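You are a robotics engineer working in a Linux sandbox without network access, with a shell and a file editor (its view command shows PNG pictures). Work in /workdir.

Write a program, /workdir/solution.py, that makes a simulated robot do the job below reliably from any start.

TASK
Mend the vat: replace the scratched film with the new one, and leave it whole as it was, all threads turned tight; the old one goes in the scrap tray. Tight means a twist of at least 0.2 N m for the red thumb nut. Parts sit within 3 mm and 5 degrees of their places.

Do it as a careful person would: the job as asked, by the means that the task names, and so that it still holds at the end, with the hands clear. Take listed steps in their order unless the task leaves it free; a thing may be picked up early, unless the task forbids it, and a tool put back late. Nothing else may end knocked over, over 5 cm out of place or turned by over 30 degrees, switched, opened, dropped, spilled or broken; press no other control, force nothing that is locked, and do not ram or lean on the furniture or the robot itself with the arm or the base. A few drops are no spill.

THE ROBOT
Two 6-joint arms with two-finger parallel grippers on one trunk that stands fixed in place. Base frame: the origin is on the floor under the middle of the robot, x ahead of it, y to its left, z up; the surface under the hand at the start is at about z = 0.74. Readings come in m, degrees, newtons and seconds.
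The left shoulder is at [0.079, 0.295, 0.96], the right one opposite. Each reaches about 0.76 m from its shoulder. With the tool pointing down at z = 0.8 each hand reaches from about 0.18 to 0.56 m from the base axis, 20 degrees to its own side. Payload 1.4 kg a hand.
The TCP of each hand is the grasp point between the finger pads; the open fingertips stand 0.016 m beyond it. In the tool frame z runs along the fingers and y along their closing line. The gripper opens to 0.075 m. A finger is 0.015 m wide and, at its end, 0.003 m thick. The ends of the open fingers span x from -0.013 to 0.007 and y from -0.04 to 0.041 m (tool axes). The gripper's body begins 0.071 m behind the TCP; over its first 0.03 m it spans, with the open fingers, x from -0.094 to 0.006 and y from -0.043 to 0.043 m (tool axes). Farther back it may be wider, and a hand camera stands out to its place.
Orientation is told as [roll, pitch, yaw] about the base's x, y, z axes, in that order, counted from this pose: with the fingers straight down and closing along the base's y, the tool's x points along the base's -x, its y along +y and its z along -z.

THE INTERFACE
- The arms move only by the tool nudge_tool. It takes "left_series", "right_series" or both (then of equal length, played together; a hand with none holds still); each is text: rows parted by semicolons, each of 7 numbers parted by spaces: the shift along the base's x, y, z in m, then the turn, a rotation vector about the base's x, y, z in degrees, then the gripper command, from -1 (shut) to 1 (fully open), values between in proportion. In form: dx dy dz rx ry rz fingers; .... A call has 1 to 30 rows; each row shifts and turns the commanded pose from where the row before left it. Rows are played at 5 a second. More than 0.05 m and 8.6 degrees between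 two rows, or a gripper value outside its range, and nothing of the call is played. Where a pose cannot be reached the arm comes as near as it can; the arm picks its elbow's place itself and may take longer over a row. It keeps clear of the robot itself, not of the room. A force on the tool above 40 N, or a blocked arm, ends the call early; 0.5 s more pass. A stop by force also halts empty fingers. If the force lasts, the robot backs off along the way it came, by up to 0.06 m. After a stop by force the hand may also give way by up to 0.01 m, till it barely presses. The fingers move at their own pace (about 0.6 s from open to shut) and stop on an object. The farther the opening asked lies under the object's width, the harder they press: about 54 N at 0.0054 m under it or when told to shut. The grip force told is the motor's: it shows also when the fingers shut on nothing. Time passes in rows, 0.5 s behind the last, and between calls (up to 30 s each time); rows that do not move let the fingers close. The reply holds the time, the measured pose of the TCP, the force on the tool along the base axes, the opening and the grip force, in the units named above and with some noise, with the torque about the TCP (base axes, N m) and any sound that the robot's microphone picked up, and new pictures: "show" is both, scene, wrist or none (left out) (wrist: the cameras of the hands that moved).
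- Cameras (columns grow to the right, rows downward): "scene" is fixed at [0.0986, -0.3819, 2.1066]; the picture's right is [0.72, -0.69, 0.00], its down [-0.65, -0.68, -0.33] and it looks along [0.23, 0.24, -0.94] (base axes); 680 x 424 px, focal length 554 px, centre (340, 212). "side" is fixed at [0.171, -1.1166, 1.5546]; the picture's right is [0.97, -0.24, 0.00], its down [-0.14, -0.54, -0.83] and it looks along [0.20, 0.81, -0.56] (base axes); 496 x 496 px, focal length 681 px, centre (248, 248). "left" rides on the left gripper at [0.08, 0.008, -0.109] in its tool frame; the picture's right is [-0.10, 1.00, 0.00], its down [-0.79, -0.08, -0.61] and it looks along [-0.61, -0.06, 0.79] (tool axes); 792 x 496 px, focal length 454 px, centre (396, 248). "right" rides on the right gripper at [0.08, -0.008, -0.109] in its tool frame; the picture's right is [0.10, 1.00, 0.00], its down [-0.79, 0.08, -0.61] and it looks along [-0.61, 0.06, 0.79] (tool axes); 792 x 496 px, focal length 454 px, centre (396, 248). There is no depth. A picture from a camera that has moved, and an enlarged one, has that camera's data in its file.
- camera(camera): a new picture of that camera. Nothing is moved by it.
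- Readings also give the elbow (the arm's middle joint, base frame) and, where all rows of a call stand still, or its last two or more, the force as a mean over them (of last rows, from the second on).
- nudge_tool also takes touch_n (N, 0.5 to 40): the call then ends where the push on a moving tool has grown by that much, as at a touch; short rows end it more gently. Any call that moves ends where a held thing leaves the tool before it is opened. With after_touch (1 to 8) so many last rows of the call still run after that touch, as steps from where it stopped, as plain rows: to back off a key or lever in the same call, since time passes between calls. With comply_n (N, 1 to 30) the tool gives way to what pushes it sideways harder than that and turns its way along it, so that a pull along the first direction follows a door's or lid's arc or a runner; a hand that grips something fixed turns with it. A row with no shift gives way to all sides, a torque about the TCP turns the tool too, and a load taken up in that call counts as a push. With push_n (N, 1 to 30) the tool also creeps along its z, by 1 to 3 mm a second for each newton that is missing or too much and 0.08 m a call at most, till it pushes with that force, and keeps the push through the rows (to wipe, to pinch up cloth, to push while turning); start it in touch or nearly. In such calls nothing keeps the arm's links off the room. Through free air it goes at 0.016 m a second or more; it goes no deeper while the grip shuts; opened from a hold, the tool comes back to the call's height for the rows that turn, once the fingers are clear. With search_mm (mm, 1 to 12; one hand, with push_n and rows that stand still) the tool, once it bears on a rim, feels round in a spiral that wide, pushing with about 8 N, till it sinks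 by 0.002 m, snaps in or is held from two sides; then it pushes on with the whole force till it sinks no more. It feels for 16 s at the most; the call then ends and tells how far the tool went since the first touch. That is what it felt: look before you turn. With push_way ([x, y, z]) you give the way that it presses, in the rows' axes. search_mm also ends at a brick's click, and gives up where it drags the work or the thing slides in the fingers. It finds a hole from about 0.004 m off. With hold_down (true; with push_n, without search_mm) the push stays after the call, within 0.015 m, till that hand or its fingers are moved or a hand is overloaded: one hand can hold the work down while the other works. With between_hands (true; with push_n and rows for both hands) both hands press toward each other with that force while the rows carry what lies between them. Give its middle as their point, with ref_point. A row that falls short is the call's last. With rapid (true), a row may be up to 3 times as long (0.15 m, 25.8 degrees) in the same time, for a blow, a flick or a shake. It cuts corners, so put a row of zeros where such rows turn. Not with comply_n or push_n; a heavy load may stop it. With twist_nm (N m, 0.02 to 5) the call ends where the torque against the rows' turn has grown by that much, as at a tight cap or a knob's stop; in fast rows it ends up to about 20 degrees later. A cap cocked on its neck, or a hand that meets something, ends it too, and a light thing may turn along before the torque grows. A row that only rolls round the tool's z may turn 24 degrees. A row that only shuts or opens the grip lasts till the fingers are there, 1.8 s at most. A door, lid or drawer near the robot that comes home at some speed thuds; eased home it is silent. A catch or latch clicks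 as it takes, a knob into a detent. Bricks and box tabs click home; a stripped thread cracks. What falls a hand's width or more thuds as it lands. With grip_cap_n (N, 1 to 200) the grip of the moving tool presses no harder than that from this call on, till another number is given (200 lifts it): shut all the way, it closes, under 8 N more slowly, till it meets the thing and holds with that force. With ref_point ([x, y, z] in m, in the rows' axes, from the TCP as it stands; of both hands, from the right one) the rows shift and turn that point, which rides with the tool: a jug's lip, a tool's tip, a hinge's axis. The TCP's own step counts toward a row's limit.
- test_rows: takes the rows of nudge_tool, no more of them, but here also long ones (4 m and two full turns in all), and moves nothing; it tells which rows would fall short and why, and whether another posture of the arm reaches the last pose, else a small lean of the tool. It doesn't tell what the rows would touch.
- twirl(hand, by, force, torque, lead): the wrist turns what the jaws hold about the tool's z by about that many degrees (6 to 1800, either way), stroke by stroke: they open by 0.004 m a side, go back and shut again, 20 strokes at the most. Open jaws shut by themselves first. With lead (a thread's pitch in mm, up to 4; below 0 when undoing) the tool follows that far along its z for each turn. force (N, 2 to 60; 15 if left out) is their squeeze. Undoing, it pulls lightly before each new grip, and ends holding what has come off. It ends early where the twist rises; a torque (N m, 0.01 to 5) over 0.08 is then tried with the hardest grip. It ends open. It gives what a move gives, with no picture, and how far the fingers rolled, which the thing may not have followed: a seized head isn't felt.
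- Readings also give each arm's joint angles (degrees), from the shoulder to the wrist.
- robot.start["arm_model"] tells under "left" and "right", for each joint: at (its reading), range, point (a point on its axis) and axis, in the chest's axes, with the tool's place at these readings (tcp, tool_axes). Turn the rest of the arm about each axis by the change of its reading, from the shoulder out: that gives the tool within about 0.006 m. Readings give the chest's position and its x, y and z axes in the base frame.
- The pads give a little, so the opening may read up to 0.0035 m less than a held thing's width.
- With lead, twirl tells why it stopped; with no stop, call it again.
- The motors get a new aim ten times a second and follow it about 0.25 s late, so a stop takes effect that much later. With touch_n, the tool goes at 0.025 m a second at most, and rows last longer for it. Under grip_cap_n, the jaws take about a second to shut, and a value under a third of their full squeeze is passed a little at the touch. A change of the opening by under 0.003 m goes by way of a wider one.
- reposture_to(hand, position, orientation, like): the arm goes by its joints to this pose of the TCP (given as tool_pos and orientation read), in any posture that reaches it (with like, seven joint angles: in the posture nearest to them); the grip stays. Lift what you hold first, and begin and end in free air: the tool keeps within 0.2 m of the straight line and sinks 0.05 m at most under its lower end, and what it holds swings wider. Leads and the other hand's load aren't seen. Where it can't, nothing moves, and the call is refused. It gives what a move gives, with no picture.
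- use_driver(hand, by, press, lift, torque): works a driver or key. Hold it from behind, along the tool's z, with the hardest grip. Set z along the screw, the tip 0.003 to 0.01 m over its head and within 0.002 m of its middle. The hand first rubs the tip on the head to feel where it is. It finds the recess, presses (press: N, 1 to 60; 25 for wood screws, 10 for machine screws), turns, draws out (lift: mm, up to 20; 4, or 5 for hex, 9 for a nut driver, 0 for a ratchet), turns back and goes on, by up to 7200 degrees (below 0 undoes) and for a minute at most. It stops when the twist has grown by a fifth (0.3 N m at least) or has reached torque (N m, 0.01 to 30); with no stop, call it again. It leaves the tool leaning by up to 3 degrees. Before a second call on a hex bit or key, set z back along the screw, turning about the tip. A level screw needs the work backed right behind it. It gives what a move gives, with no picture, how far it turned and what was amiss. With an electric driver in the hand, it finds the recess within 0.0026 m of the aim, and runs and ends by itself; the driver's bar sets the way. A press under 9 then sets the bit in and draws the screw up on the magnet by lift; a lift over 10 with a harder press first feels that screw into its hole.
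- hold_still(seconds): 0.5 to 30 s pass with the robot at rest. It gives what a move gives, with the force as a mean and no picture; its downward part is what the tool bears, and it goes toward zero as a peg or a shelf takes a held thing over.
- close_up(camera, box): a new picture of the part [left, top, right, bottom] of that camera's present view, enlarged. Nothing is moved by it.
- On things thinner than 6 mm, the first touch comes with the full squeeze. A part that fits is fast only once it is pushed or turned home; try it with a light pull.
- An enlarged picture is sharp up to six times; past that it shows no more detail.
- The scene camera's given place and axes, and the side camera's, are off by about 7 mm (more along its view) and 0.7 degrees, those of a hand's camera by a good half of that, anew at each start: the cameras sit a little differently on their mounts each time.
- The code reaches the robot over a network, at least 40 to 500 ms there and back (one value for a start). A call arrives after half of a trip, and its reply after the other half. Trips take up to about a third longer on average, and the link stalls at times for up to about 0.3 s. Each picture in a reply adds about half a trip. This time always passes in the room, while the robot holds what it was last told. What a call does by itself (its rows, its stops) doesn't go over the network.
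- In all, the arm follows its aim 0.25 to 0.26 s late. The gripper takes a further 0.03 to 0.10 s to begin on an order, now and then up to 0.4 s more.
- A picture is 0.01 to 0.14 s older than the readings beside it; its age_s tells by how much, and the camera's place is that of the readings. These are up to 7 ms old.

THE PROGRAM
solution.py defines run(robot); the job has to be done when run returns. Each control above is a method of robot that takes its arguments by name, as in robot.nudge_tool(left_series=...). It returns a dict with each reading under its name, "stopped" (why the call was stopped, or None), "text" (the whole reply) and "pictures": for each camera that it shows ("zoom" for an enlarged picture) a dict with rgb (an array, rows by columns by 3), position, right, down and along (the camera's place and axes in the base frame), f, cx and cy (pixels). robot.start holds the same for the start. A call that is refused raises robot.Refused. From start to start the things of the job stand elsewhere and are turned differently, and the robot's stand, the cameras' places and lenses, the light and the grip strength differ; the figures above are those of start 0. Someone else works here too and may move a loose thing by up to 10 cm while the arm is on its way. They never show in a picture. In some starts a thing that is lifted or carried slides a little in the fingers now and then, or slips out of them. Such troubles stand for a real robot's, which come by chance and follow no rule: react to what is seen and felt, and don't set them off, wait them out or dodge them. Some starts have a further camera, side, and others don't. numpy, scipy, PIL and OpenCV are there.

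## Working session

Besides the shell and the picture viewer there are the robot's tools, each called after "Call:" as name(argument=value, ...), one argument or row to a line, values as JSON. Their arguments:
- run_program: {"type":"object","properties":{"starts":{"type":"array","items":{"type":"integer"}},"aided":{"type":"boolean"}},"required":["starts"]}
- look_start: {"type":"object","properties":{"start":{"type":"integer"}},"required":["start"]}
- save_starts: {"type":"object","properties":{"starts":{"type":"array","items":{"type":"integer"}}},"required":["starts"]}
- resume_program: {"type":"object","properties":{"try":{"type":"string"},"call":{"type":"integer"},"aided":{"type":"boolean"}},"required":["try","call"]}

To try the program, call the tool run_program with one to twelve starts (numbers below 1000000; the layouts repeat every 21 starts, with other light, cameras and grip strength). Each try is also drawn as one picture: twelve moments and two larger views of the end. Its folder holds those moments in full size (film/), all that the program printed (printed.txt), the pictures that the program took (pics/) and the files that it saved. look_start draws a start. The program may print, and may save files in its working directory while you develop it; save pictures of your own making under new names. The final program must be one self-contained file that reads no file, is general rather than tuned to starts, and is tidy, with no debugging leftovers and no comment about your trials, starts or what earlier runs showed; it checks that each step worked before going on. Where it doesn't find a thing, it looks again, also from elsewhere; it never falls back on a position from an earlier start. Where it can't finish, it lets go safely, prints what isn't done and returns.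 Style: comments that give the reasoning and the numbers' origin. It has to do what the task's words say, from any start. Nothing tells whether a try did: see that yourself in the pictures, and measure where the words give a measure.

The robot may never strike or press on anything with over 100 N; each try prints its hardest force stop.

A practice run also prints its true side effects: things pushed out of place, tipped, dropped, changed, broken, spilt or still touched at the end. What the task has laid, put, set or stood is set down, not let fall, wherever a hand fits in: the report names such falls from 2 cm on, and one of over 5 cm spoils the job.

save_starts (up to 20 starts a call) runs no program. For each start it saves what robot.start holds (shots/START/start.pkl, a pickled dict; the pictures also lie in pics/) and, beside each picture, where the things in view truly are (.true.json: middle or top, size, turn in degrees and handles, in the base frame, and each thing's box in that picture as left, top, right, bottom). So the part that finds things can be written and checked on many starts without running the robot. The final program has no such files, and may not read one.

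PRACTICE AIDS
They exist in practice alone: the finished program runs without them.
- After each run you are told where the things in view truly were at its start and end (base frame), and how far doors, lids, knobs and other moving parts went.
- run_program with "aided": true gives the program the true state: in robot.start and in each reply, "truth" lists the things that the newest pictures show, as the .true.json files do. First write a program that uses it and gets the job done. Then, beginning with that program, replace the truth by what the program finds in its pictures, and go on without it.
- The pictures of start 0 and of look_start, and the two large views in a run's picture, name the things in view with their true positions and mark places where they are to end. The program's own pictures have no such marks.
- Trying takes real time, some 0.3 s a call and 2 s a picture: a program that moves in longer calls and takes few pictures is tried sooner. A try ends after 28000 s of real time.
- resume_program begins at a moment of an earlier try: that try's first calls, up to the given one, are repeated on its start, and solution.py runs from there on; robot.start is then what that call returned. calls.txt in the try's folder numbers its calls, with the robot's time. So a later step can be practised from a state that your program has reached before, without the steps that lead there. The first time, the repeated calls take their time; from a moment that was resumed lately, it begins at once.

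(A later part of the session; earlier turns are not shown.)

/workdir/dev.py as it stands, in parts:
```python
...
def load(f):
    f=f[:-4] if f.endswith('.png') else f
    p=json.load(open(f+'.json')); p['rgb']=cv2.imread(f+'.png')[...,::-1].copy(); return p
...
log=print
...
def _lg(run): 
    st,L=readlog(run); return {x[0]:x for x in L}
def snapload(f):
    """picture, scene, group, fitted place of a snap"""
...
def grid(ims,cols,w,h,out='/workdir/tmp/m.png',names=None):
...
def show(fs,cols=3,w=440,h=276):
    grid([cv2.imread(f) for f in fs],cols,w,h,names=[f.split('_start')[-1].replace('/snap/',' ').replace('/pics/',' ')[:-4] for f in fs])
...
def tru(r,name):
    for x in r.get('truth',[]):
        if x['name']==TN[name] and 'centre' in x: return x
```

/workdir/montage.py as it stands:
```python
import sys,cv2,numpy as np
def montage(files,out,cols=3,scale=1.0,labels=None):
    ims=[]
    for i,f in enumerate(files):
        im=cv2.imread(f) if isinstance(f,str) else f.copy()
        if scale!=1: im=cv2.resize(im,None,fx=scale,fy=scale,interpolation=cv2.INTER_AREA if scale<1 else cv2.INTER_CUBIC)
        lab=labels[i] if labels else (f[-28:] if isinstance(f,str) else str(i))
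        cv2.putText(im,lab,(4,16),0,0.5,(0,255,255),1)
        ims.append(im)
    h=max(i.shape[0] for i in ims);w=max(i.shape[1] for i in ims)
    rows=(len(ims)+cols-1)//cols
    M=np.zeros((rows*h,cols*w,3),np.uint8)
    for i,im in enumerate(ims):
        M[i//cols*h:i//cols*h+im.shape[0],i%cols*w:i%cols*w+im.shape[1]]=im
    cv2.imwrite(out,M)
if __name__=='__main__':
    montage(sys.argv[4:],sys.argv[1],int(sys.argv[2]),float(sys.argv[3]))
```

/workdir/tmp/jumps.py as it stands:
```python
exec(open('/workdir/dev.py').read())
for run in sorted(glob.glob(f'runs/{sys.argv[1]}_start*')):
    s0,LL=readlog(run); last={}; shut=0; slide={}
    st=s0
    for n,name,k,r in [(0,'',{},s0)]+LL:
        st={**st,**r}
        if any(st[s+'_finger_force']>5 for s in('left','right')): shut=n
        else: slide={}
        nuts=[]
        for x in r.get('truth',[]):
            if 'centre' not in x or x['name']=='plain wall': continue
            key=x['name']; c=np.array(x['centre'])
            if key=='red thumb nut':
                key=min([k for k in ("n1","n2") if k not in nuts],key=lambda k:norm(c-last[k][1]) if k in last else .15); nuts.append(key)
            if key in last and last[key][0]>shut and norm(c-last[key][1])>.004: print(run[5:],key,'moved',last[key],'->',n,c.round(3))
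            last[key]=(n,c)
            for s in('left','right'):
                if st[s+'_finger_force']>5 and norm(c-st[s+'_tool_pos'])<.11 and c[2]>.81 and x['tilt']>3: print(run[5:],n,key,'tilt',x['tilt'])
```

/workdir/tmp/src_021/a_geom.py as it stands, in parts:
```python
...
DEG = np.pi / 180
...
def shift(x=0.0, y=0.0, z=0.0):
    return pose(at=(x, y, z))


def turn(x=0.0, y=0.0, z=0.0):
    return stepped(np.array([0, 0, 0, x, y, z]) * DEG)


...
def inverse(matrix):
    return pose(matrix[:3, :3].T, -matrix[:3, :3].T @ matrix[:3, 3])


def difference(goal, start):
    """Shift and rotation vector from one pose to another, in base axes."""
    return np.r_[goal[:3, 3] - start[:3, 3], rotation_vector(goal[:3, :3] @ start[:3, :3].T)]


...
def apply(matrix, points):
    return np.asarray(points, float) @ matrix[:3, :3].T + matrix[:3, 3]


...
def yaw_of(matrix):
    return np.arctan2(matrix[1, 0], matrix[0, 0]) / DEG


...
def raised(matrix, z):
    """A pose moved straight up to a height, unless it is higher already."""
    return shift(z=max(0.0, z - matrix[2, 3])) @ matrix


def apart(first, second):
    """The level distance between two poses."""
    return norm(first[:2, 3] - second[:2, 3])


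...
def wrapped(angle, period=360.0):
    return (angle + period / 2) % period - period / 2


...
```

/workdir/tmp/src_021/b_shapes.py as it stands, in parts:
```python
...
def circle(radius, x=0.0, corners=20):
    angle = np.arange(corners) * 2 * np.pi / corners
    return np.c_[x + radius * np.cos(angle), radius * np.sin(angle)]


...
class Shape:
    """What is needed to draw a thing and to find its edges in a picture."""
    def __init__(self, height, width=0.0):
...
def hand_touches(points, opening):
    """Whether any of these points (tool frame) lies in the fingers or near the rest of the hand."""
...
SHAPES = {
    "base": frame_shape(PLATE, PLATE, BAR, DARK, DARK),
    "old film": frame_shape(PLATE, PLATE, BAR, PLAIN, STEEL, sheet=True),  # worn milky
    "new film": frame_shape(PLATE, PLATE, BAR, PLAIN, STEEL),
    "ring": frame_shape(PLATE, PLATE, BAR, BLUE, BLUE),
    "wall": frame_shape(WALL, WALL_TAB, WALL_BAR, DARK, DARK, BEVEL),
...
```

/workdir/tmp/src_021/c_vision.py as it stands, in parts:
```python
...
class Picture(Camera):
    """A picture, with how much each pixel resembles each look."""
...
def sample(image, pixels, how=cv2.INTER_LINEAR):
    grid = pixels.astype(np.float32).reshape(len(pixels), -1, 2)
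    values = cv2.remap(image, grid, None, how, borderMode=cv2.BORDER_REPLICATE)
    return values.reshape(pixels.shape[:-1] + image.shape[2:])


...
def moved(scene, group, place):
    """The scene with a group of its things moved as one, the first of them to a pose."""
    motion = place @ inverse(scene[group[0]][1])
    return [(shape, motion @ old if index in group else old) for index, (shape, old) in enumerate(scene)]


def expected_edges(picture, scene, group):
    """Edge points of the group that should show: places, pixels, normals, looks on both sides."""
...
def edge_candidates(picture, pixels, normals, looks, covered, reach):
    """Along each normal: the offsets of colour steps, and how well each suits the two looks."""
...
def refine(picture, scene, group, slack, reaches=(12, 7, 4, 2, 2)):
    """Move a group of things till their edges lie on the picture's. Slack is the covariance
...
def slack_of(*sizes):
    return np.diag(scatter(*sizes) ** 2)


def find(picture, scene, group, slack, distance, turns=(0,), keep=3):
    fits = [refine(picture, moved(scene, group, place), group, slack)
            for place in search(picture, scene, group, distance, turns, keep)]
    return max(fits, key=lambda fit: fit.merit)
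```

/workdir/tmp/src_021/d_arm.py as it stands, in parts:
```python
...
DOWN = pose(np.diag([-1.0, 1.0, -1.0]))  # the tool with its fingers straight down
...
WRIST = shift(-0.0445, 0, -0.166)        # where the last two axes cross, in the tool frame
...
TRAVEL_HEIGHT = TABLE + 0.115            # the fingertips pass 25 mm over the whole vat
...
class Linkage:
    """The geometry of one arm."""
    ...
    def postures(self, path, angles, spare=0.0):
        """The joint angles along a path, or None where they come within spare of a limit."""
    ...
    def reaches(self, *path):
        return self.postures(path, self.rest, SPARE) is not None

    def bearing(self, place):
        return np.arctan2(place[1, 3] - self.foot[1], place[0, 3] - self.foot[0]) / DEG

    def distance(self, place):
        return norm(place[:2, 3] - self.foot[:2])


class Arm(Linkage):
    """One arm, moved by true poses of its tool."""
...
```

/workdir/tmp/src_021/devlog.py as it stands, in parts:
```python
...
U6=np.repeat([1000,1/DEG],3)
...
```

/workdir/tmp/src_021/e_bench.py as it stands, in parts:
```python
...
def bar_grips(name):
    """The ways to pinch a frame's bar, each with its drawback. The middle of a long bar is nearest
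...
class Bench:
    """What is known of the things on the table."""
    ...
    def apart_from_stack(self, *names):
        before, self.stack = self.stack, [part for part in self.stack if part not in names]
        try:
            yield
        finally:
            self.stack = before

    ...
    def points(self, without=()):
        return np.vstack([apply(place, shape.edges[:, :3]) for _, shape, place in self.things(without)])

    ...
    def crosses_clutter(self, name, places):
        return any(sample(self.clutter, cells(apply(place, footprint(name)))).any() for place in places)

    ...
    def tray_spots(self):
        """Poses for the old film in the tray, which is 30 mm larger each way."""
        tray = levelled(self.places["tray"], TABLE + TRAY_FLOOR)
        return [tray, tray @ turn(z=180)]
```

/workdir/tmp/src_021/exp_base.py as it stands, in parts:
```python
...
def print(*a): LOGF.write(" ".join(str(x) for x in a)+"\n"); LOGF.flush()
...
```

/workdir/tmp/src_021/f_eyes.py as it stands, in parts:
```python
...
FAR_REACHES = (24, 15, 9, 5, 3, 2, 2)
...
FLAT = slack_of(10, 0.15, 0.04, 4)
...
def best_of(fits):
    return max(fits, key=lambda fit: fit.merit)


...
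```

View /workdir/tmp/m.png

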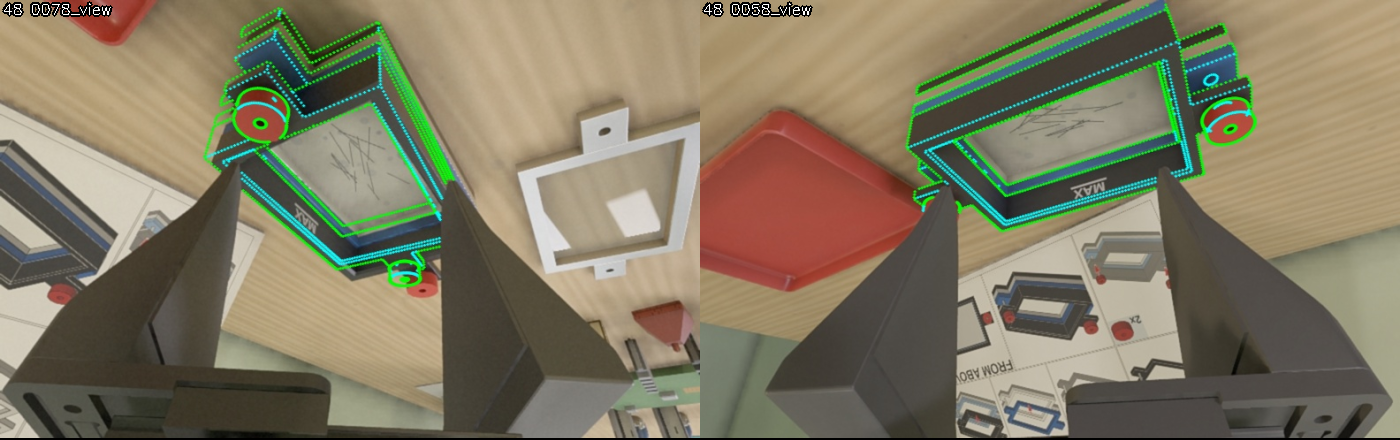

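```bash
cd /workdir; for r in runs/02[01]_start*; do grep " pull " $r/out.txt | tail -n +3 | awk '{printf "%s(%s) ", $5, $(NF-4)}'; echo; done | head -30; cat > tmp/a.py <<'E'
exec(open('/workdir/dev.py').read())
import time
fs=[]
for r in sorted(glob.glob('/workdir/runs/02[01]_start*')):
    L=[l for l in open(r+'/out.txt') if l.startswith('view')]
    for l in (L[0],L[8]): 
        fs.append(f'{r}/snap/{int(l.split()[1]):04d}_view.jpg'); print(r[-2:],l.strip())
f='/workdir/runs/021_start48/snap/0078_view.jpg'
pic,sc,g,fit=snapload(f); vat=sc[g[0]][1]
for name,way in [('0',shift()),('z+',shift(z=.02)),('z-',shift(z=-.02)),('x+',turn(x=6)),('x-',turn(x=-6)),('y+',turn(y=6)),('y-',turn(y=-6))]:
    t=time.time(); ft=find(pic,moved(sc,g,vat@way),g,slack_of(20,20,6,6),.07,(-6,0,6)); print(name,round(ft.merit,2),difference(ft.place,vat)*U6,round(time.time()-t,2))
E
python3 tmp/a.py | cut -c1-150 | head -70
```

```text
1.6(-3.9]) 
0.4(-2.8]) 6.9(0.5]) 8.6(-0.2]) 
1.0(-1.6]) 
0.3(-4.4]) 8.6(-0.4]) 10.3(-0.2]) 8.1(0.7]) 7.8(1.0]) 7.1(-0.8]) 10.8(-0.6]) 10.8(0.6]) 12.7(-0.3]) 12.1(0.5]) 10.0(0.1]) 6.3(0.6]) 6.7(0.0]) 7.9(-0.2]) 8.0(0.4]) 6.7(0.3]) 8.3(-0.4]) 8.0(0.4]) 9.2(-0.4]) 8.6(-0.9]) 9.0(-0.9]) 8.2(0.0]) 6.8(-0.5]) 8.9(0.8]) 9.0(-0.4]) 8.6(-0.5]) 5.7(-0.4]) 11.4(0.5]) 9.4(-0.8]) 

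0.4(-3.6]) 8.2(0.5]) 7.6(0.8]) 8.3(1.0]) 10.0(-0.4]) 8.6(-0.4]) 8.3(0.0]) 11.2(-0.4]) 9.8(-0.7]) 10.3(-0.2]) 11.5(0.1]) 8.9(0.4]) 8.3(0.9]) 8.4(-0.7]) 8.1(1.2]) 8.8(0.9]) 6.8(-0.1]) 6.3(-1.2]) 8.1(0.6]) 7.6(-0.5]) 7.9(0.5]) 6.5(-0.7]) 7.6(-0.3]) 8.7(-0.6]) 6.4(-0.7]) 9.9(0.2]) 5.9(-0.8]) 11.0(-0.6]) 9.4(0.1]) 8.3(0.2]) 8.8(-0.6]) 
0.7(-2.5]) 9.8(-0.1]) 9.8(0.1]) 8.6(0.0]) 8.8(-0.6]) 7.7(-0.1]) 6.3(0.9]) 7.6(0.3]) 6.9(0.0]) 9.2(0.1]) 9.3(0.7]) 7.4(-0.3]) 6.0(-0.4]) 6.0(-0.3]) 10.1(-1.0]) 7.9(0.4]) 7.9(0.4]) 6.4(0.2]) 7.6(0.5]) 9.0(-0.1]) 9.4(-1.0]) 

0.5(-3.9]) 8.7(-0.3]) 7.6(-0.4]) 1.0(-3.7]) 
9.1(0.5]) 0.3(-3.6]) 
0.6(-3.4]) 7.0(0.3]) 6.9(0.3]) 8.6(0.2]) 4.9(1.0]) 7.8(-0.1]) 7.6(-1.1]) 10.0(-0.3]) 8.3(1.2]) 9.4(0.8]) 9.2(-1.3]) 10.8(0.6]) 7.6(-1.3]) 8.5(-1.0]) 7.9(0.0]) 7.6(0.3]) 7.9(-0.5]) 7.7(1.1]) 7.7(0.3]) 8.4(-0.4]) 7.3(-1.1]) 9.1(0.7]) 9.5(0.1]) 7.8(0.8]) 8.1(-0.5]) 8.9(0.3]) 8.6(-1.2]) 10.4(0.4]) 10.8(-0.5]) 7.7(-0.8]) 10.0(-0.7]) 8.5(-0.5]) 7.5(0.3]) 8.1(0.8]) 7.8(0.6]) 7.6(-1.2]) 
1.4(-3.2]) 0.7(-3.6]) 
2.1(-4.7]) 0.9(-3.0]) 


0.4(-4.1]) 2.8(-2.9]) 

1.0(-4.0]) 1.7(-1.9]) 
1.2(-3.9]) 1.1(-3.6]) 
6.9(0.5]) 6.7(-0.1]) 8.6(-0.3]) 2.6(-3.0]) 

0.1(-2.3]) 1.0(-2.5]) 
1.3(-3.5]) 0.4(-1.7]) 
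22 view 16 0.81 1059 [-0.63 0.15 4.15 -0.19 -1.94 -2.99]
22 view 78 0.88 1054 [ 6.42 8.83 1.6 0.78 -0.22 0.65]
26 view 16 0.83 1059 [ 0.22 10.68 -7.04 0.72 1.96 2.1 ]
26 view 77 0.8 1055 [-7.45 32.77 14.45 4.07 -1.74 3.42]
27 view 16 0.78 1071 [ 8.31 10.29 5.54 3.99 2.02 -0.58]
27 view 98 0.75 994 [ 6.84 35.61 18.82 4.66 -2.75 1.25]
28 view 16 0.83 1109 [-1.2 -7.92 2.53 -1.84 -1.02 1.48]
28 view 78 0.85 838 [ 3.68 0.24 0.61 0.91 0.51 -0.63]
29 view 35 0.83 1062 [ -1.31 24.24 -11.99 3.7 2.87 -2.06]
29 view 96 0.71 927 [-22.61 10.69 -4.17 0.43 1.81 -1.49]
31 view 16 0.77 755 [-4.48 22.08 -5.08 1.1 0.98 0.32]
31 view 78 0.83 1038 [ 0.7 29.09 -0.54 2.02 -0.92 0.66]
32 view 16 0.9 1145 [11.9 5.73 -0.51 1.63 -0.13 -3.63]
32 view 77 0.88 1096 [-1.37 1.69 -1.95 -0.15 1.48 0.73]
33 view 14 0.89 1021 [ -2.02 -21.66 4.08 -0.92 -0.58 -0.69]
33 view 76 0.88 1088 [-3.7 14.25 4.5 3.6 2. -1.29]
34 view 16 0.84 1021 [13.47 -7.41 3.57 0.3 -1.09 -3.06]
34 view 78 0.8 990 [-2.7 15.52 3.87 2.93 1.1 1.17]
35 view 16 0.82 984 [-3.49 18.56 -2.2 1.34 0.38 0.45]
35 view 60 0.85 1094 [-3.4 3.93 -2.1 0.35 1.67 -0.05]
36 view 49 0.87 977 [ 0.84 0.51 -5.79 1.71 1.51 0.36]
36 view 153 0.83 992 [-24.57 -0.96 -3.4 -0.16 2.29 8.38]
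39 view 16 0.79 908 [-18.82 8.45 0.52 -1.33 -0.25 -0.57]
39 view 83 0.87 1041 [-7.97 10.21 1.78 3.74 3.03 -1.28]
43 view 16 0.86 1075 [ 5.9 -1.72 5.01 -0.13 -1.99 -3.64]
43 view 79 0.83 1002 [ 5.36 9.79 -0.95 0.62 -0.05 0.45]
44 view 16 0.8 977 [-26.8 17.35 -7.9 2.8 1.81 -0.19]
44 view 77 0.85 1103 [-11.99 22.45 6.05 2.09 -0.12 -0. ]
47 view 16 0.76 1030 [-3.86 9.13 -7.96 0.68 1.89 2.75]
47 view 76 0.87 974 [-9.33 33.04 15.98 4.29 -1.77 3.65]
48 view 16 0.77 1041 [ 9.93 0.45 5.6 4.11 2.01 -0.45]
48 view 78 0.24 1189 [14.13 28.68 12.53 0.72 -1.63 -3.36]
50 view 16 0.86 972 [-12.2 0.36 -13.42 3.64 3.27 -1.92]
50 view 76 0.75 915 [-21.34 8.46 -2.83 0.44 1.8 -1.15]
52 view 16 0.77 746 [-4.83 7.73 -5.11 1.16 1.19 1.02]
52 view 74 0.87 1037 [-0.78 20.36 8.01 1.76 -1.36 1.47]
55 view 16 0.68 983 [ 0.32 -22.23 2.57 0.33 -1.07 -2.46]
55 view 80 0.82 1037 [-2.77 18.18 0.77 2.73 1.3 1.61]
56 view 16 0.8 1015 [-5.12 7.28 -2.65 1.22 0.38 0.11]
56 view 60 0.86 1089 [-5.68 2.62 -3.23 0.33 1.74 -0.03]
58 view 16 0.85 985 [ 25.14 -16.49 10.01 -1.09 -2.72 -0.83]
58 view 79 0.73 1168 [19.22 4.01 1.05 -0.43 -0.32 -0.26]
59 view 16 0.82 970 [-13.33 10.39 -5.12 -0.07 1.97 -0.54]
59 view 75 0.74 987 [ 2.79 22.54 11.95 1.59 -4.38 3.16]
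61 view 16 0.78 1006 [-22.13 27.76 -6.23 4.53 0.88 -2.98]
61 view 79 0.81 1067 [-2.44 6.24 -4.57 -1.42 -0.74 -1.09]
62 view 16 0.84 1095 [ 7.39 -12.58 3.5 0.67 -1.75 2.16]
62 view 80 0.76 1168 [11.46 3.16 -3.71 -1.19 0.38 1.44]
0 0.24 [14.13 28.68 12.53  0.72 -1.63 -3.36] 0.6
z+ 0.76 [ 7.3  33.95 20.01  4.4  -2.69  0.91] 0.58
z- 0.2 [22.84 39.55  3.46  2.09 -4.14 -0.12] 0.58
x+ 0.76 [ 7.31 33.95 20.    4.4  -2.69  0.9 ] 0.56
x- 0.46 [ 7.88 34.81 16.45  3.94 -1.47  0.94] 0.54
y+ 0.66 [ 7.81 34.21 19.71  4.45 -2.83  0.91] 0.51
y- 0.39 [ 8.23 33.94 13.76  2.78 -0.62  0.5 ] 0.57
```

```bash
cd /workdir; cat > tmp/why.py <<'E'
exec(open('/workdir/dev.py').read())
def bench_of(run,n):
    ck=pickle.load(open(f'{run}/ck{n:02d}.pkl','rb'))
    start=pickle.load(open(run+'/log.pkl','rb'))
    arms=[]
    for side,v in zip(('left','right'),ck['arms']):
        a=Arm.__new__(Arm); Linkage.__init__(a,start,side); a.side=side; a.outward=1 if side=='left' else -1; vars(a).update(v); a.can_follow=lambda p:True; arms.append(a)
    b=Bench(arms); vars(b).update(ck['bench']); return b
def explain(b,name,targets,arm):
    st=b.places[name]; pts=b.points([name])
    for t in targets:
        rise,across=b.way(name,st,t); print(' clutter',b.crosses_clutter(name,across[1:]),len(across))
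        for i,(d,g) in enumerate(bar_grips(name)):
            ends=[st@g,t@g]; stretch=max(arm.distance(e@WRIST) for e in ends); roll=max(abs(wrapped(yaw_of(e@DOWN)-arm.bearing(e@WRIST))) for e in ends)
            if stretch<.6 and roll<125:
                path=[p@g for p in [st,rise[-1],*across[::-3][::-1],t]]
                full=[raised(path[0],TRAVEL_HEIGHT),*path,raised(path[-1],TRAVEL_HEIGHT)]
                q=arm.postures(full,arm.rest)
                print('  ',i,round(d,2),round(stretch,3),round(roll),[int(hand_touches(apply(inverse(p),np.vstack([pts])),.0256)) for p in path],[int(hand_touches(apply(inverse(p),b.obstacles),.0256)) for p in path],arm.reaches(*full),None if q is None else (np.minimum(np.array(q)-arm.limits[0],arm.limits[1]-np.array(q)).min(0)/DEG).round())
E
cat > tmp/a.py <<'E'
exec(open('/workdir/tmp/why.py').read())
b=bench_of('/workdir/runs/021_start52',9)
for k,p in b.places.items(): print(k,(p[:3,3]*1000).round(),round(yaw_of(p)))
print(b.arms[1].limits/DEG)
with b.apart_from_stack('old film'):
    explain(b,'old film',b.tray_spots(),b.arms[1])
E
python3 tmp/a.py | head -30; grep -E "tray" runs/021_start52/out.txt | head -6; grep -A24 "STEP 9" runs/021_start55/out.txt | grep -v "^dz" | cut -c1-170
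```

```text
base [450.   8. 740.] -91
old film [450.   8. 750.] -91
ring [553. 167. 768.] -61
wall [554. 166. 740.] -61
left nut [330.  75. 740.] 20
right nut [331.   1. 740.] 108
tray [ 726. -141.  740.] -59
new film [269. 234. 740.] -43
[[-145.  -85.   25.  -85.    5. -115.]
 [ 170.  115.  172.   85.  175.  115.]]
 clutter False 11
   14 4.85 0.564 54 [0, 0, 0, 0, 0, 0, 0] [0, 0, 0, 0, 0, 0, 0] True [115.  45.  13.  47.  56.  67.]
 clutter False 11
confirm 9 tray 0.72 348 [ 726.29 -141.17 740. ] -58.8 1.9
== STEP 9 put the old film in the tray call 283 t 562.4 real 1103
confirm 286 tray 0.72 348 [ 726.32 -141.17 740. ] -58.8 1.9
see 290 tray 0.74 215 [ 3.26 -0.93 -2.76 -0.82 0.8 -0.29]
TROUBLE put the old film in the tray no grip takes the old film to its place
confirm 296 tray 0.7 347 [ 726.35 -141.13 740. ] -58.8 1.9
== STEP 9 put the old film in the tray call 286 t 612.0 real 1137
confirm 289 tray 0.76 347 [665.29 -97.45 740. ] -56.8 0.4
loose 0.35 0.67 [ 0.23 0.65 -2.38 -1.22 0.34 -0.46]
see 293 tray 0.67 266 [ 0.65 -0.21 -2.52 -1.21 0.34 -0.12]
loose 0.34 0.45 [-0.92 -0.16 0.66 -0.03 -0.2 -0.22]
see 300 base 0.34 360 [ 1.63 0.65 0.24 -0.02 -0.04 -0.24]
settle 1 [ 0.12 -0.08 0.9 0.15 -0.05 -0.03] trim [ 0. 0. 0. -0.01 0. 0. ]
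304 650.3 r took old film miss [ 0.3 0.8 1.3 0.1 -0.2 -0.1] F [0.0, 1.4, 1.1] tz -0.09 o 0.0112
305 654.0 r moved old film miss [-1. 0.9 -3.1 -0. 0.1 0.1] F [1.0, 2.4, -2.0] tz -0.02 o 0.0112
306 659.3 r moved old film miss [-1.2 1.7 0.1 0. 0.2 0. ] F [3.6, 0.8, -1.3] tz 0.05 o 0.0112
load 308 old film 0.31 0.41 308 [ 0.02 2.75 -2.63 -1.4 0.55 -1.27]
309 666.5 r moved old film miss [ 4.9 2.2 7.9 0.4 -1.4 0.1] F [2.7, 1.0, -1.5] tz -0.04 o 0.0109
TROUBLE put the old film in the tray something lies under the old film
TROUBLE put the old film in the tray the old film is not where it should be
rough 319 old film [(np.float64(0.55), np.int64(546), array([668., -97., 746.]), 1)]
inspect 327 old film 0.5 549.0 [668.65 -96.53 745.68] -57 1
confirm 330 base 0.82 484 [450.43 73.64 740. ] -89.8 0.5
confirm 331 ring 0.92 476 [258.36 501.52 740. ] -45.1 0.7
confirm 332 wall 0.82 497 [452.73 349.07 740. ] -60.4 0.7
confirm 333 left nut 0.56 192 [329.59 106.7 740. ] -93.8 0.3
--
== STEP 99 end call 748 t 1558.3 real 3155
```

```bash
cd /workdir; grep -B6 -m2 TROUBLE runs/021_start58/out.txt | grep -v "^dz" | cut -c1-170; echo; grep -B5 "TROUBLE put on" runs/021_start55/out.txt | cut -c1-170; echo; grep -A70 "STEP 10" runs/021_start59/out.txt | grep -vE "^dz|confirm" | cut -c1-170; python3 tmp/jumps.py 021 | head
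```

```text
462 969.0 r moved right nut miss [ 0.5 -0.1 -1.1 0. -0.1 -0.2] F [-3.2, -1.6, -0.6] tz -0.01 o 0.0255
463 971.0 r moved right nut miss [ 0.5 0.4 2.1 0.3 -0.3 0. ] F [-0.7, 0.0, -0.4] tz 0.02 o 0.0255
464 975.4 r moved right nut miss [ 0.4 0.6 -0. -0.1 -0.2 0. ] F [-0.4, 0.3, -0.3] tz 0.0 o 0.0255
load 466 right nut 0.58 0.59 119 [-0.55 0.12 0.2 -0.01 -0.09 -0. ]
loose 0.28 0.27 [-0.25 0.51 -0.38 0.16 0.65 0.14]
see 466 base 0.28 1038 [-1.75 2.87 -0.12 0.02 0.01 0.35]
TROUBLE start the right nut the base is not where it should be
--
523 1121.3 r moved right nut miss [ 0. 1.1 -0.6 0.2 -0.3 0.1] F [-0.7, -0.4, 0.0] tz 0.01 o 0.0255
524 1124.5 r moved right nut miss [-0.1 0.2 -0.5 -0.1 -0.1 -0.1] F [0.5, -0.3, -0.5] tz -0.03 o 0.0255
525 1128.9 r moved right nut miss [ 0.3 0.5 -0.7 0. -0.2 -0. ] F [-2.5, -1.4, -1.1] tz 0.03 o 0.0255
load 527 right nut 0.52 0.54 118 [-0.34 0.09 0.27 0.01 -0.12 -0. ]
loose 0.27 0.27 [-0.29 0.5 -0.37 0.15 0.63 0.14]
see 527 base 0.27 1032 [-1.62 0.44 -0.14 0.01 0.02 -0. ]
TROUBLE start the right nut the base is not where it should be

344 737.4 l moved new film miss [ 0.1 -0. -0.3 0.1 -0.1 -0.2] F [1.4, 0.8, -1.9] tz 0.0 o 0.0116
345 742.2 l moved new film miss [-0.2 -0.3 -1.6 -0.2 -0. 0.1] F [-0.4, 0.9, -1.9] tz -0.01 o 0.0116
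load 347 new film 0.7 0.69 173 [-0.61 0.24 0.82 -0.2 0.35 -0.15]
loose 0.25 0.4 [ 0.01 5.88 5.43 -0.12 -0.03 -0.13]
see 347 base 0.25 248 [ 3.19 -1.31 -0. 0. -0. 0.33]
TROUBLE put on the new film the base is not where it should be

== STEP 10 put on the new film call 304 t 636.5 real 1133
loose 0.1 0.1 [0.69 0.14 0.66 0.12 0.06 0.14]
see 310 new film 0.1 472 [18.63 -6.68 0.08 -0.01 -0. 2.67]
TROUBLE put on the new film the new film is not where it should be
rough 317 new film [(np.float64(0.82), np.int64(433), array([477., 382., 742.]), 1)]
inspect 325 new film 0.79 384.5 [476.55 381.9 742.36] -96 1
see 337 new film 0.53 483 [ 0.49 5.89 0.29 0. -0.03 -0.74]
settle 9 [ 1.43 0.61 1.63 0.1 -0.25 -0.24] trim [-0.02 1.5 0.38 -0.45 1.09 -0.52]
350 711.4 l took new film miss [ 2.5 0.5 2.3 0.2 -0.5 -0.1] F [-0.7, -0.2, 6.7] tz 0.07 o 0.0112
351 715.1 l moved new film miss [ -5. 1. -14. 0.5 1.7 0. ] F [0.7, 0.9, -1.8] tz -0.04 o 0.011
352 721.5 l moved new film miss [ -1.5 11.1 -14.2 3. 0.9 0.4] F [0.0, 0.5, -2.4] tz 0.08 o 0.011
load 354 new film 0.54 0.54 297 [-0.37 -2.39 -0.19 -0.31 0.93 0.08]
loose 0.01 0.01 [ 0.09 -0. -0.07 0. 0.01 -0.05]
see 354 base 0.01 219 [ -4.46 -23.36 0. 0. -0. -0.47]
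TROUBLE put on the new film the base is not where it should be
356 727.4 l moved new film miss [ -2.8 11.1 -17.2 2.9 1.1 0.3] F [1.4, 0.1, -1.9] tz 0.08 o 0.011
357 733.3 l moved new film miss [ -6.2 1.8 -13.1 0.5 2.1 -0.2] F [2.4, 0.7, -2.5] tz 0.0 o 0.011
358 737.5 l moved new film miss [-0.8 3.5 5.7 1. 0.3 -0.3] F [-4.0, -1.2, 10.3] tz -0.04 o 0.011
see 363 new film 0.53 415 [-0.86 3.03 0.14 0.04 -0.02 -1.22]
rough 370 base [(np.float64(0.23), np.int64(292), array([ 523., -115., 731.]), 6)]
rough 374 base [(np.float64(0.76), np.int64(380), array([ 497., -174., 740.]), 0)]
inspect 382 base 0.75 318.0 [ 497.16 -173.69 739.9 ] -111 1
see 391 new film 0.53 440 [-1.17 6.62 0.13 0.04 -0.02 -1.06]
settle 9 [ 1.89 0.45 0.81 0.02 -0.32 -0.01] trim [-0.06 0.52 0.1 1.5 0.17 -0.41]
404 818.0 l took new film miss [ 2.8 0.7 1.2 0.1 -0.4 -0.2] F [0.9, -0.1, 1.6] tz 0.0 o 0.011
405 821.7 l moved new film miss [-7.4 -2.1 -7. -0.4 2.2 -0.2] F [-0.6, -0.5, -1.8] tz 0.01 o 0.011
407 831.0 l moved new film miss [ -4.8 13.6 -11.4 3. 2. 0.5] F [0.0, 0.3, -0.7] tz 0.01 o 0.011
load 409 new film 0.47 0.47 349 [-0.25 0.03 -0.74 0.14 0.88 0.11]
see 409 base 0.69 162 [ 22.33 -19.48 0.03 -0. -0.01 -14.34]
settle 0 [ -2.97 13.17 -10.2 2.92 1.48 0.8 ] trim [-0.06 0.52 0.1 1.5 0.17 -0.41]
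TROUBLE put on the new film something is in the way of the left hand
412 839.6 l moved new film miss [ -2.3 12.1 -12.4 2.7 1.3 0.7] F [2.2, -1.0, -1.5] tz 0.07 o 0.011
413 844.7 l moved new film miss [-8.4 3.6 -9.7 1.3 2.3 0.1] F [-0.2, 0.0, -1.0] tz -0.02 o 0.011
414 849.0 l moved new film miss [-0.7 0.9 2.2 0.4 0.2 -0.1] F [1.3, -0.6, -1.5] tz -0.01 o 0.011
see 419 new film 0.6 431 [-2.18 1.06 -0.11 0.04 -0. -0.56]
see 431 new film 0.69 360 [-0.47 2.49 0.09 0.01 -0. 0.08]
settle 1 [ 0.08 -0.59 0.08 -0.19 0.01 -0.07] trim [ 0. 0. 0. -0.09 0. 0. ]
435 879.8 r took new film miss [ 0.6 -0.8 0.6 -0.1 0. -0.1] F [-1.3, -1.1, 0.0] tz 0.01 o 0.011
436 883.7 r moved new film miss [ 1.5 -1.6 -4.8 -0.2 0.2 -0.2] F [-2.5, -2.1, -1.8] tz -0.02 o 0.011
437 888.9 r moved new film miss [-0.4 0.6 -2.4 -0.1 0.1 0.2] F [-0.5, -0.6, -1.4] tz 0.0 o 0.011
load 439 new film 0.51 0.52 274 [ 0.55 -0.46 -0.74 0.02 0.2 -0.02]
loose 0.05 0.06 [ 1.36 -2.37 -0.17 0.07 0.06 -1.3 ]
see 439 base 0.05 189 [ 24.7 -26.32 -0. 0. 0. -3.03]
021_start48 44 vat wall tilt 4
021_start55 306 scratched film tilt 5
021_start55 307 scratched film tilt 5
021_start55 308 scratched film tilt 5
021_start59 new film moved (307, array([0.4 , 0.41, 0.74])) -> 308 [0.47 0.39 0.74]
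021_start59 356 new film tilt 4
```

```bash
cd /workdir; cat > tmp/a.py <<'E'
exec(open('/workdir/dev.py').read())
R='/workdir/runs/021_start'
show([glob.glob(R+f+'*.jpg')[0] for f in ('59/snap/0325','59/snap/0337','58/snap/0466_base','55/snap/0347_base','55/snap/0300_base','55/snap/0308')],2,792,496)
L=_lg(R+'59')
for n in (306,310,325,337,339,340,345,350,351):
    x=tru(L[n][3],'new film'); print(n,x and (x['centre'],x['yaw'],x.get('tilt')), L[n][3].get('left_wrist_force'))
E
python3 tmp/a.py
```

```text
306 ([0.396, 0.405, 0.745], -99.0, 0) [-0.2, -0.5, 0.4]
310 ([0.466, 0.387, 0.745], -96.0, 0) None
325 ([0.466, 0.387, 0.745], -96.0, 0) None
337 ([0.466, 0.387, 0.745], -96.0, 0) None
339 ([0.466, 0.387, 0.745], -96.0, 0) [-0.8, -0.3, 1.5]
340 ([0.466, 0.387, 0.745], -96.0, 0) [0.6, -0.1, 0.8]
345 ([0.466, 0.387, 0.745], -96.0, 0) [-2.2, -1.4, 7.1]
350 ([0.467, 0.387, 0.745], -96.0, 0) [-0.7, -0.2, 6.7]
351 ([0.458, 0.388, 0.808], -96.0, 2) [0.7, 0.9, -1.8]
```

View /workdir/tmp/m.png

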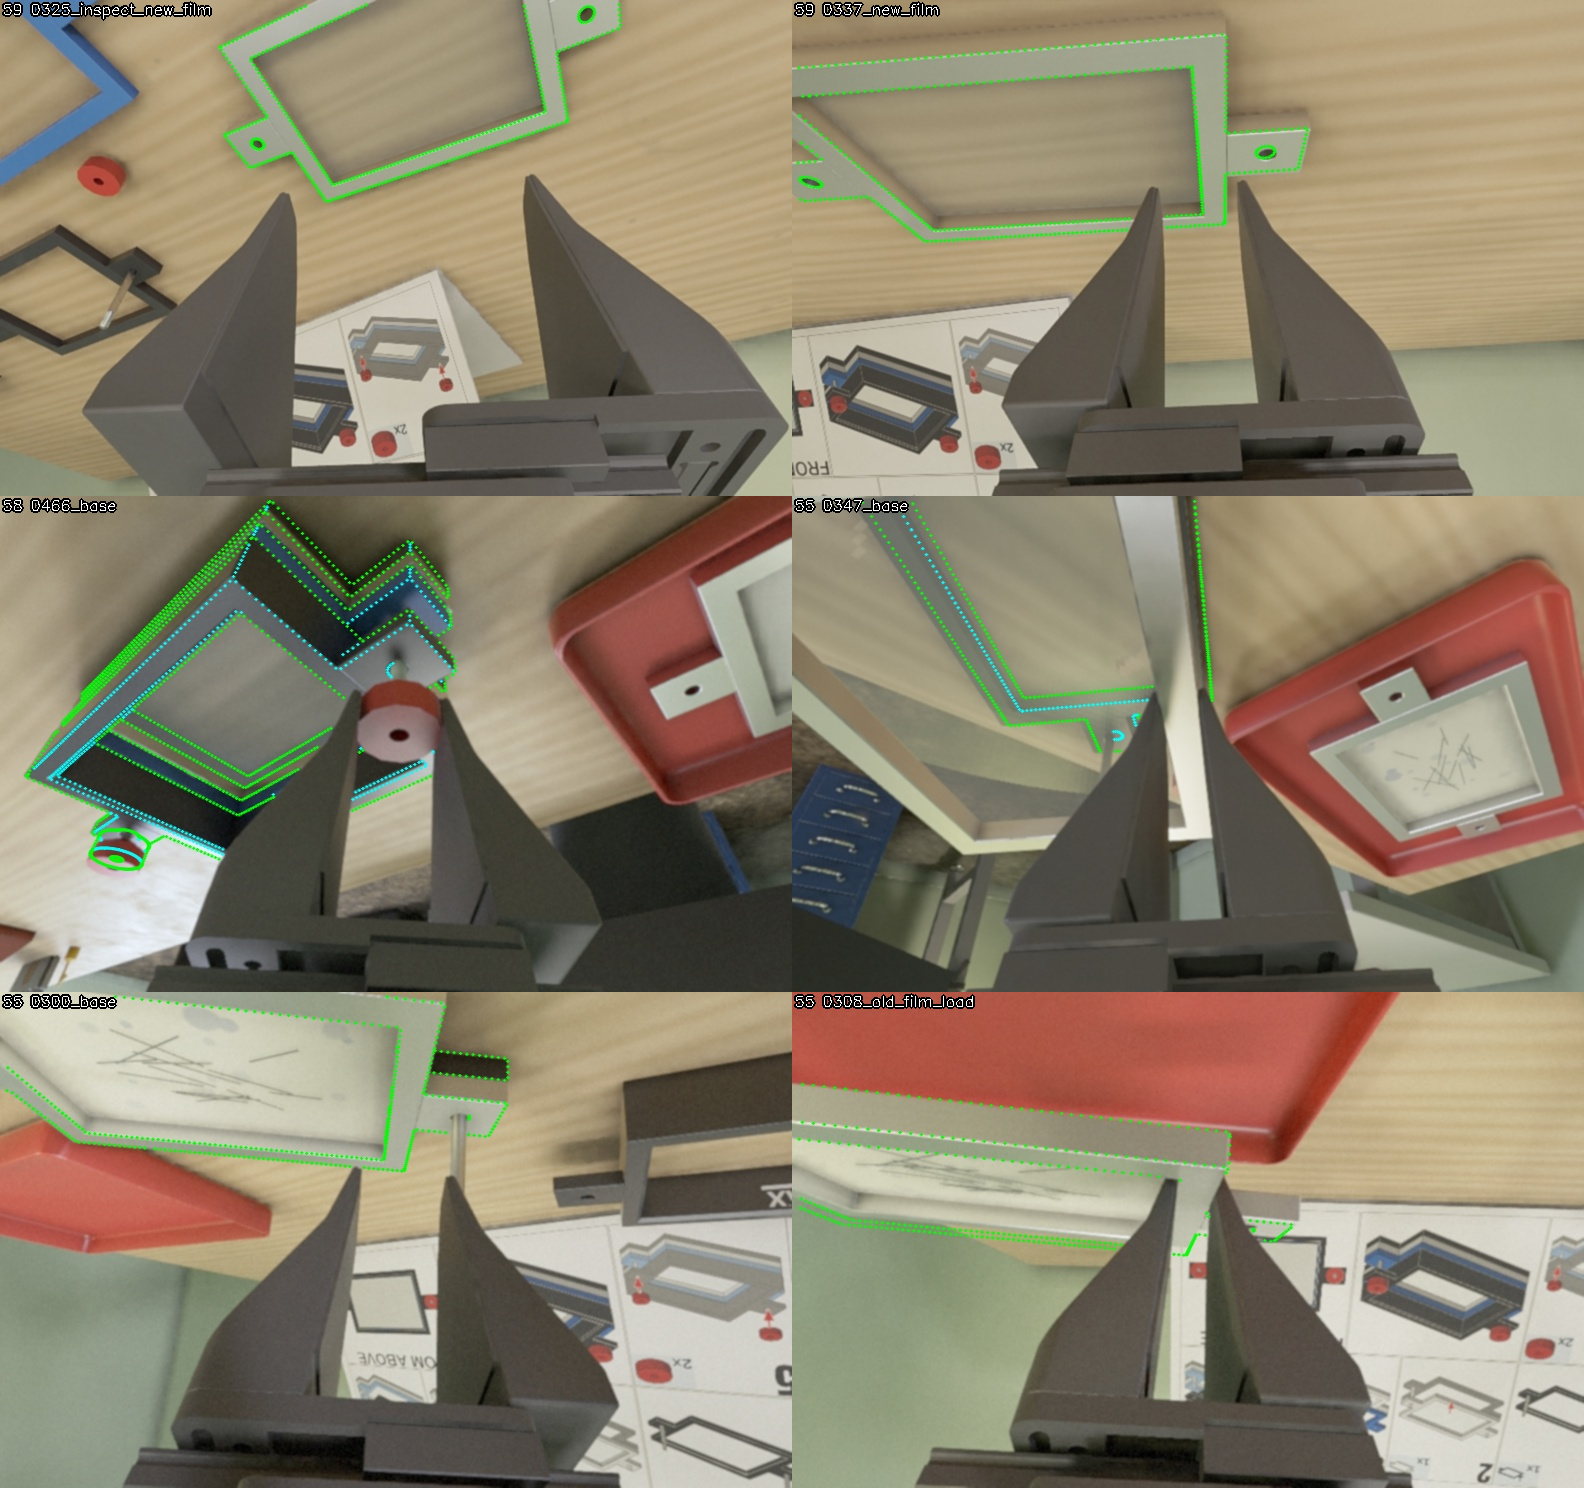

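```bash
cd /workdir; cat > tmp/a.py <<'E'
exec(open('/workdir/dev.py').read())
R='/workdir/runs/021_start'
ims=[]
for f in ('58/snap/0466_base','55/snap/0347_base','55/snap/0300_base'):
    pic,sc,g,fit=snapload(glob.glob(R+f+'*.jpg')[0])
    logs=np.log(pic.colour+8); r,gr,b=logs[::4,::4].reshape(-1,3).T
    w=(b-r<-.33)&(abs(r-gr-.2)<.14); print(f,w.mean(),(w&(gr>4.35)).mean(),np.percentile(gr[w],[5,25,50,75,95]))
    ims+=[pic.colour[...,::-1].astype('uint8'),np.dstack([pic.looks[...,0]*255]*3).astype('uint8'),np.dstack([pic.looks[...,3]*255]*3).astype('uint8')]
grid(ims,3,480,300)
E
python3 tmp/a.py; cat tmp/merits.py
```

```text
58/snap/0466_base 0.20059465623981754 0.1322906484196807 [3.41 4.18 4.62 4.8  4.93]
55/snap/0347_base 0.19228576083414792 0.1734278266536331 [4.01 4.64 4.84 4.95 5.03]
55/snap/0300_base 0.22690615835777125 0.18018898664059954 [3.58 4.55 4.94 5.04 5.14]
import glob,re,sys,collections
M=collections.defaultdict(list)
for d in sorted(glob.glob(f'runs/{sys.argv[1]}_start*')):
    step='';bad=False
    for l in open(d+'/out.txt'):
        m=re.match(r'== STEP (\d+)',l)
        if m: step=int(m[1]); bad=False
        m=re.match(r'(see|part|load|confirm|view) (\d+) ?([a-z ]*) ([\d.]+) ',l)
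        if m and not bad: M[(m[1],m[3],step if m[3]=='base' else 0)].append((float(m[4]),d.split('start')[1],m[2]))
        bad|=l.startswith('TROUBLE')
for k,v in sorted(M.items()):
    v.sort()
    if v[0][0]<float(sys.argv[2]): print(*k,'n',len(v),'med',v[len(v)//2][0],' '.join('%s(%s:%s)'%x for x in v[:3]))
```

View /workdir/tmp/m.png

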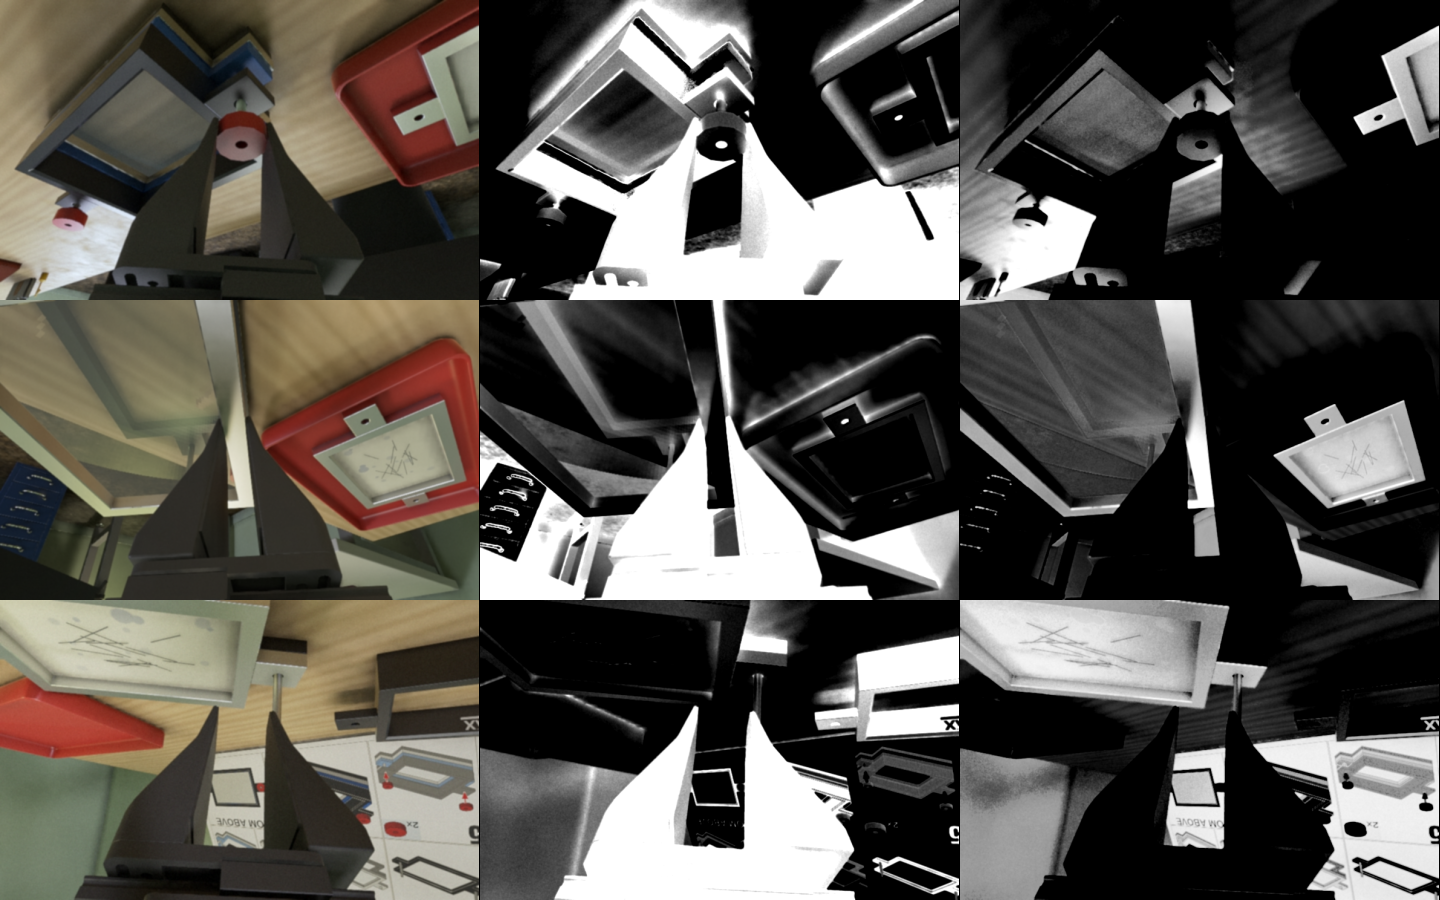

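```bash
cd /workdir; cat > tmp/mkbench.py <<'E'
exec(open('/workdir/dev.py').read())
import re,random
random.seed(1)
items=[]
for d in sorted(glob.glob('/workdir/runs/02[01]_start*')):
    bad=False
    for l in open(d+'/out.txt'):
        if l.startswith('== STEP'): bad=False
        m=re.match(r'see (\d+) ([a-z ]*) ([\d.]+) ',l)
        if m and not bad and m[2]!='tray' and float(m[3])>.15: items.append((float(m[3]),d,int(m[1]),m[2]))
        bad|=l.startswith('TROUBLE')
items.sort(); print(len(items),[x[0] for x in items[:70:3]])
sel=items[:70]+random.sample(items[70:],50); sel.sort(key=lambda x:x[1]); out=[]
for mer,d,n,name in sel:
    f=f'{d}/snap/{n:04d}_{name.replace(" ","_")}.pkl'
    out.append((mer,d[-2:],n,name,list(_lg(d)[n][3]['pictures'].values())[0],pickle.load(open(f,'rb'))))
pickle.dump(out,open('/workdir/tmp/seebench.pkl','wb'))
E
python3 tmp/mkbench.py | head; cat > tmp/bench.py <<'E'
exec(open('/workdir/dev.py').read())
if len(sys.argv)>1: exec(open(sys.argv[1]).read())
from multiprocessing import Pool
cv2.setNumThreads(1)
B=pickle.load(open('/workdir/tmp/seebench.pkl','rb'))
def sh(s):
    if isinstance(s,str): return SHAPES[s]
    o=Shape(0); vars(o).update(s); return o
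def one(i):
    mer,st,n,name,p,(place,sc,g,fit)=B[i]
    pic=Picture({**p,'rgb':cv2.imdecode(p['rgb'],1)}); pic.place=place; sc=[(sh(s),q) for s,q in sc]
    def see(sc): return best_of([refine(pic,sc,g,FLAT,FAR_REACHES[1:]),find(pic,sc,g,FLAT,.025,keep=2)])
    t=see(sc); rng=np.random.default_rng(i); a=rng.uniform(0,6.28); r=rng.uniform(.05,.09)
    s2=moved(sc,g,shift(r*np.cos(a),r*np.sin(a))@fit@turn(z=rng.uniform(-5,5))); f=see(s2)
    return t.merit,apart(t.place,fit)*1000,f.merit if apart(f.place,fit)>.01 else 0,apart(f.place,s2[g[0]][1])*1000
with Pool(2) as P: R=np.array(P.map(one,range(len(B))))
o=np.argsort(R[:,0]); print('true',' '.join('%.2f(%s:%d %s)'%(R[i,0],*B[i][1:4]) for i in o[:8]),'| q',np.percentile(R[:,0],[10,25,50,75]))
o=np.argsort(-R[:,2]); print('false',' '.join('%.2f/%d(%s)'%(R[i,2],R[i,3],B[i][3]) for i in o[:8]),'| q',np.percentile(R[:,2],[50,75,90]))
o=np.argsort(-R[:,1]); print('moved',' '.join('%.1f(%s:%d)'%(R[i,1],*B[i][1:3]) for i in o[:6]))
E
export OMP_NUM_THREADS=1 OPENBLAS_NUM_THREADS=1; time python3 tmp/bench.py
```

```text
646 [0.23, 0.28, 0.31, 0.32, 0.34, 0.34, 0.35, 0.36, 0.36, 0.37, 0.37, 0.38, 0.39, 0.4, 0.4, 0.41, 0.42, 0.43, 0.44, 0.44, 0.45, 0.46, 0.46, 0.46]
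true 0.23(36:729 base) 0.25(55:347 base) 0.28(26:309 old film) 0.28(58:466 base) 0.28(33:528 base) 0.30(27:50 base) 0.31(29:526 base) 0.31(28:563 base) | q [0.34 0.37 0.45 0.63]
false 0.52/23(base) 0.42/32(base) 0.40/30(ring) 0.39/24(base) 0.35/36(base) 0.35/37(base) 0.35/34(wall) 0.34/31(ring) | q [0.1  0.15 0.25]
moved 0.6(48:38) 0.1(36:712) 0.1(35:533) 0.1(28:563) 0.1(29:526) 0.0(27:323)
real	0m45.463s
user	1m25.822s
sys	0m0.583s
```

```bash
cd /workdir; cat > tmp/a.py <<'E'
exec(open('/workdir/dev.py').read())
B=pickle.load(open('/workdir/tmp/seebench.pkl','rb'))
def sh(s):
    if isinstance(s,str): return SHAPES[s]
    o=Shape(0); vars(o).update(s); return o
ims=[];names=[]
for mer,st,n,name,p,(place,sc,g,fit) in B:
    if (st,n) in (('36',729),('26',309),('33',528),('27',50),('29',526),('28',563)):
        pic=Picture({**p,'rgb':cv2.imdecode(p['rgb'],1)}); pic.place=place; sc=[(sh(s),q) for s,q in sc]
        pts,px,nm,lk,cov=expected_edges(pic,moved(sc,g,fit),g); off,s=edge_candidates(pic,px,nm,lk,cov,2); w=(s*np.exp(-.5*(off/.8)**2)).max(1)
        im=np.ascontiguousarray((255*(pic.colour[...,::-1]/255.)**.7).astype('uint8'))
        for u,l,x in list(zip(px,lk,w))[::2]:
            if l[0]!=l[1]: cv2.circle(im,tuple(np.round(u*8).astype(int)),8,(0,int(255*min(1,2*x)),int(255*min(1,2-2*x))),-1,cv2.LINE_AA,3)
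        a=np.maximum(px.min(0)-20,0).astype(int);b=(px.max(0)+20).astype(int)
        ims.append(im[a[1]:b[1],a[0]:b[0]]); names.append(f'{st} {n}')
grid(ims,3,560,480,names=names)
E
python3 tmp/a.py
```

```text
(no output)
```

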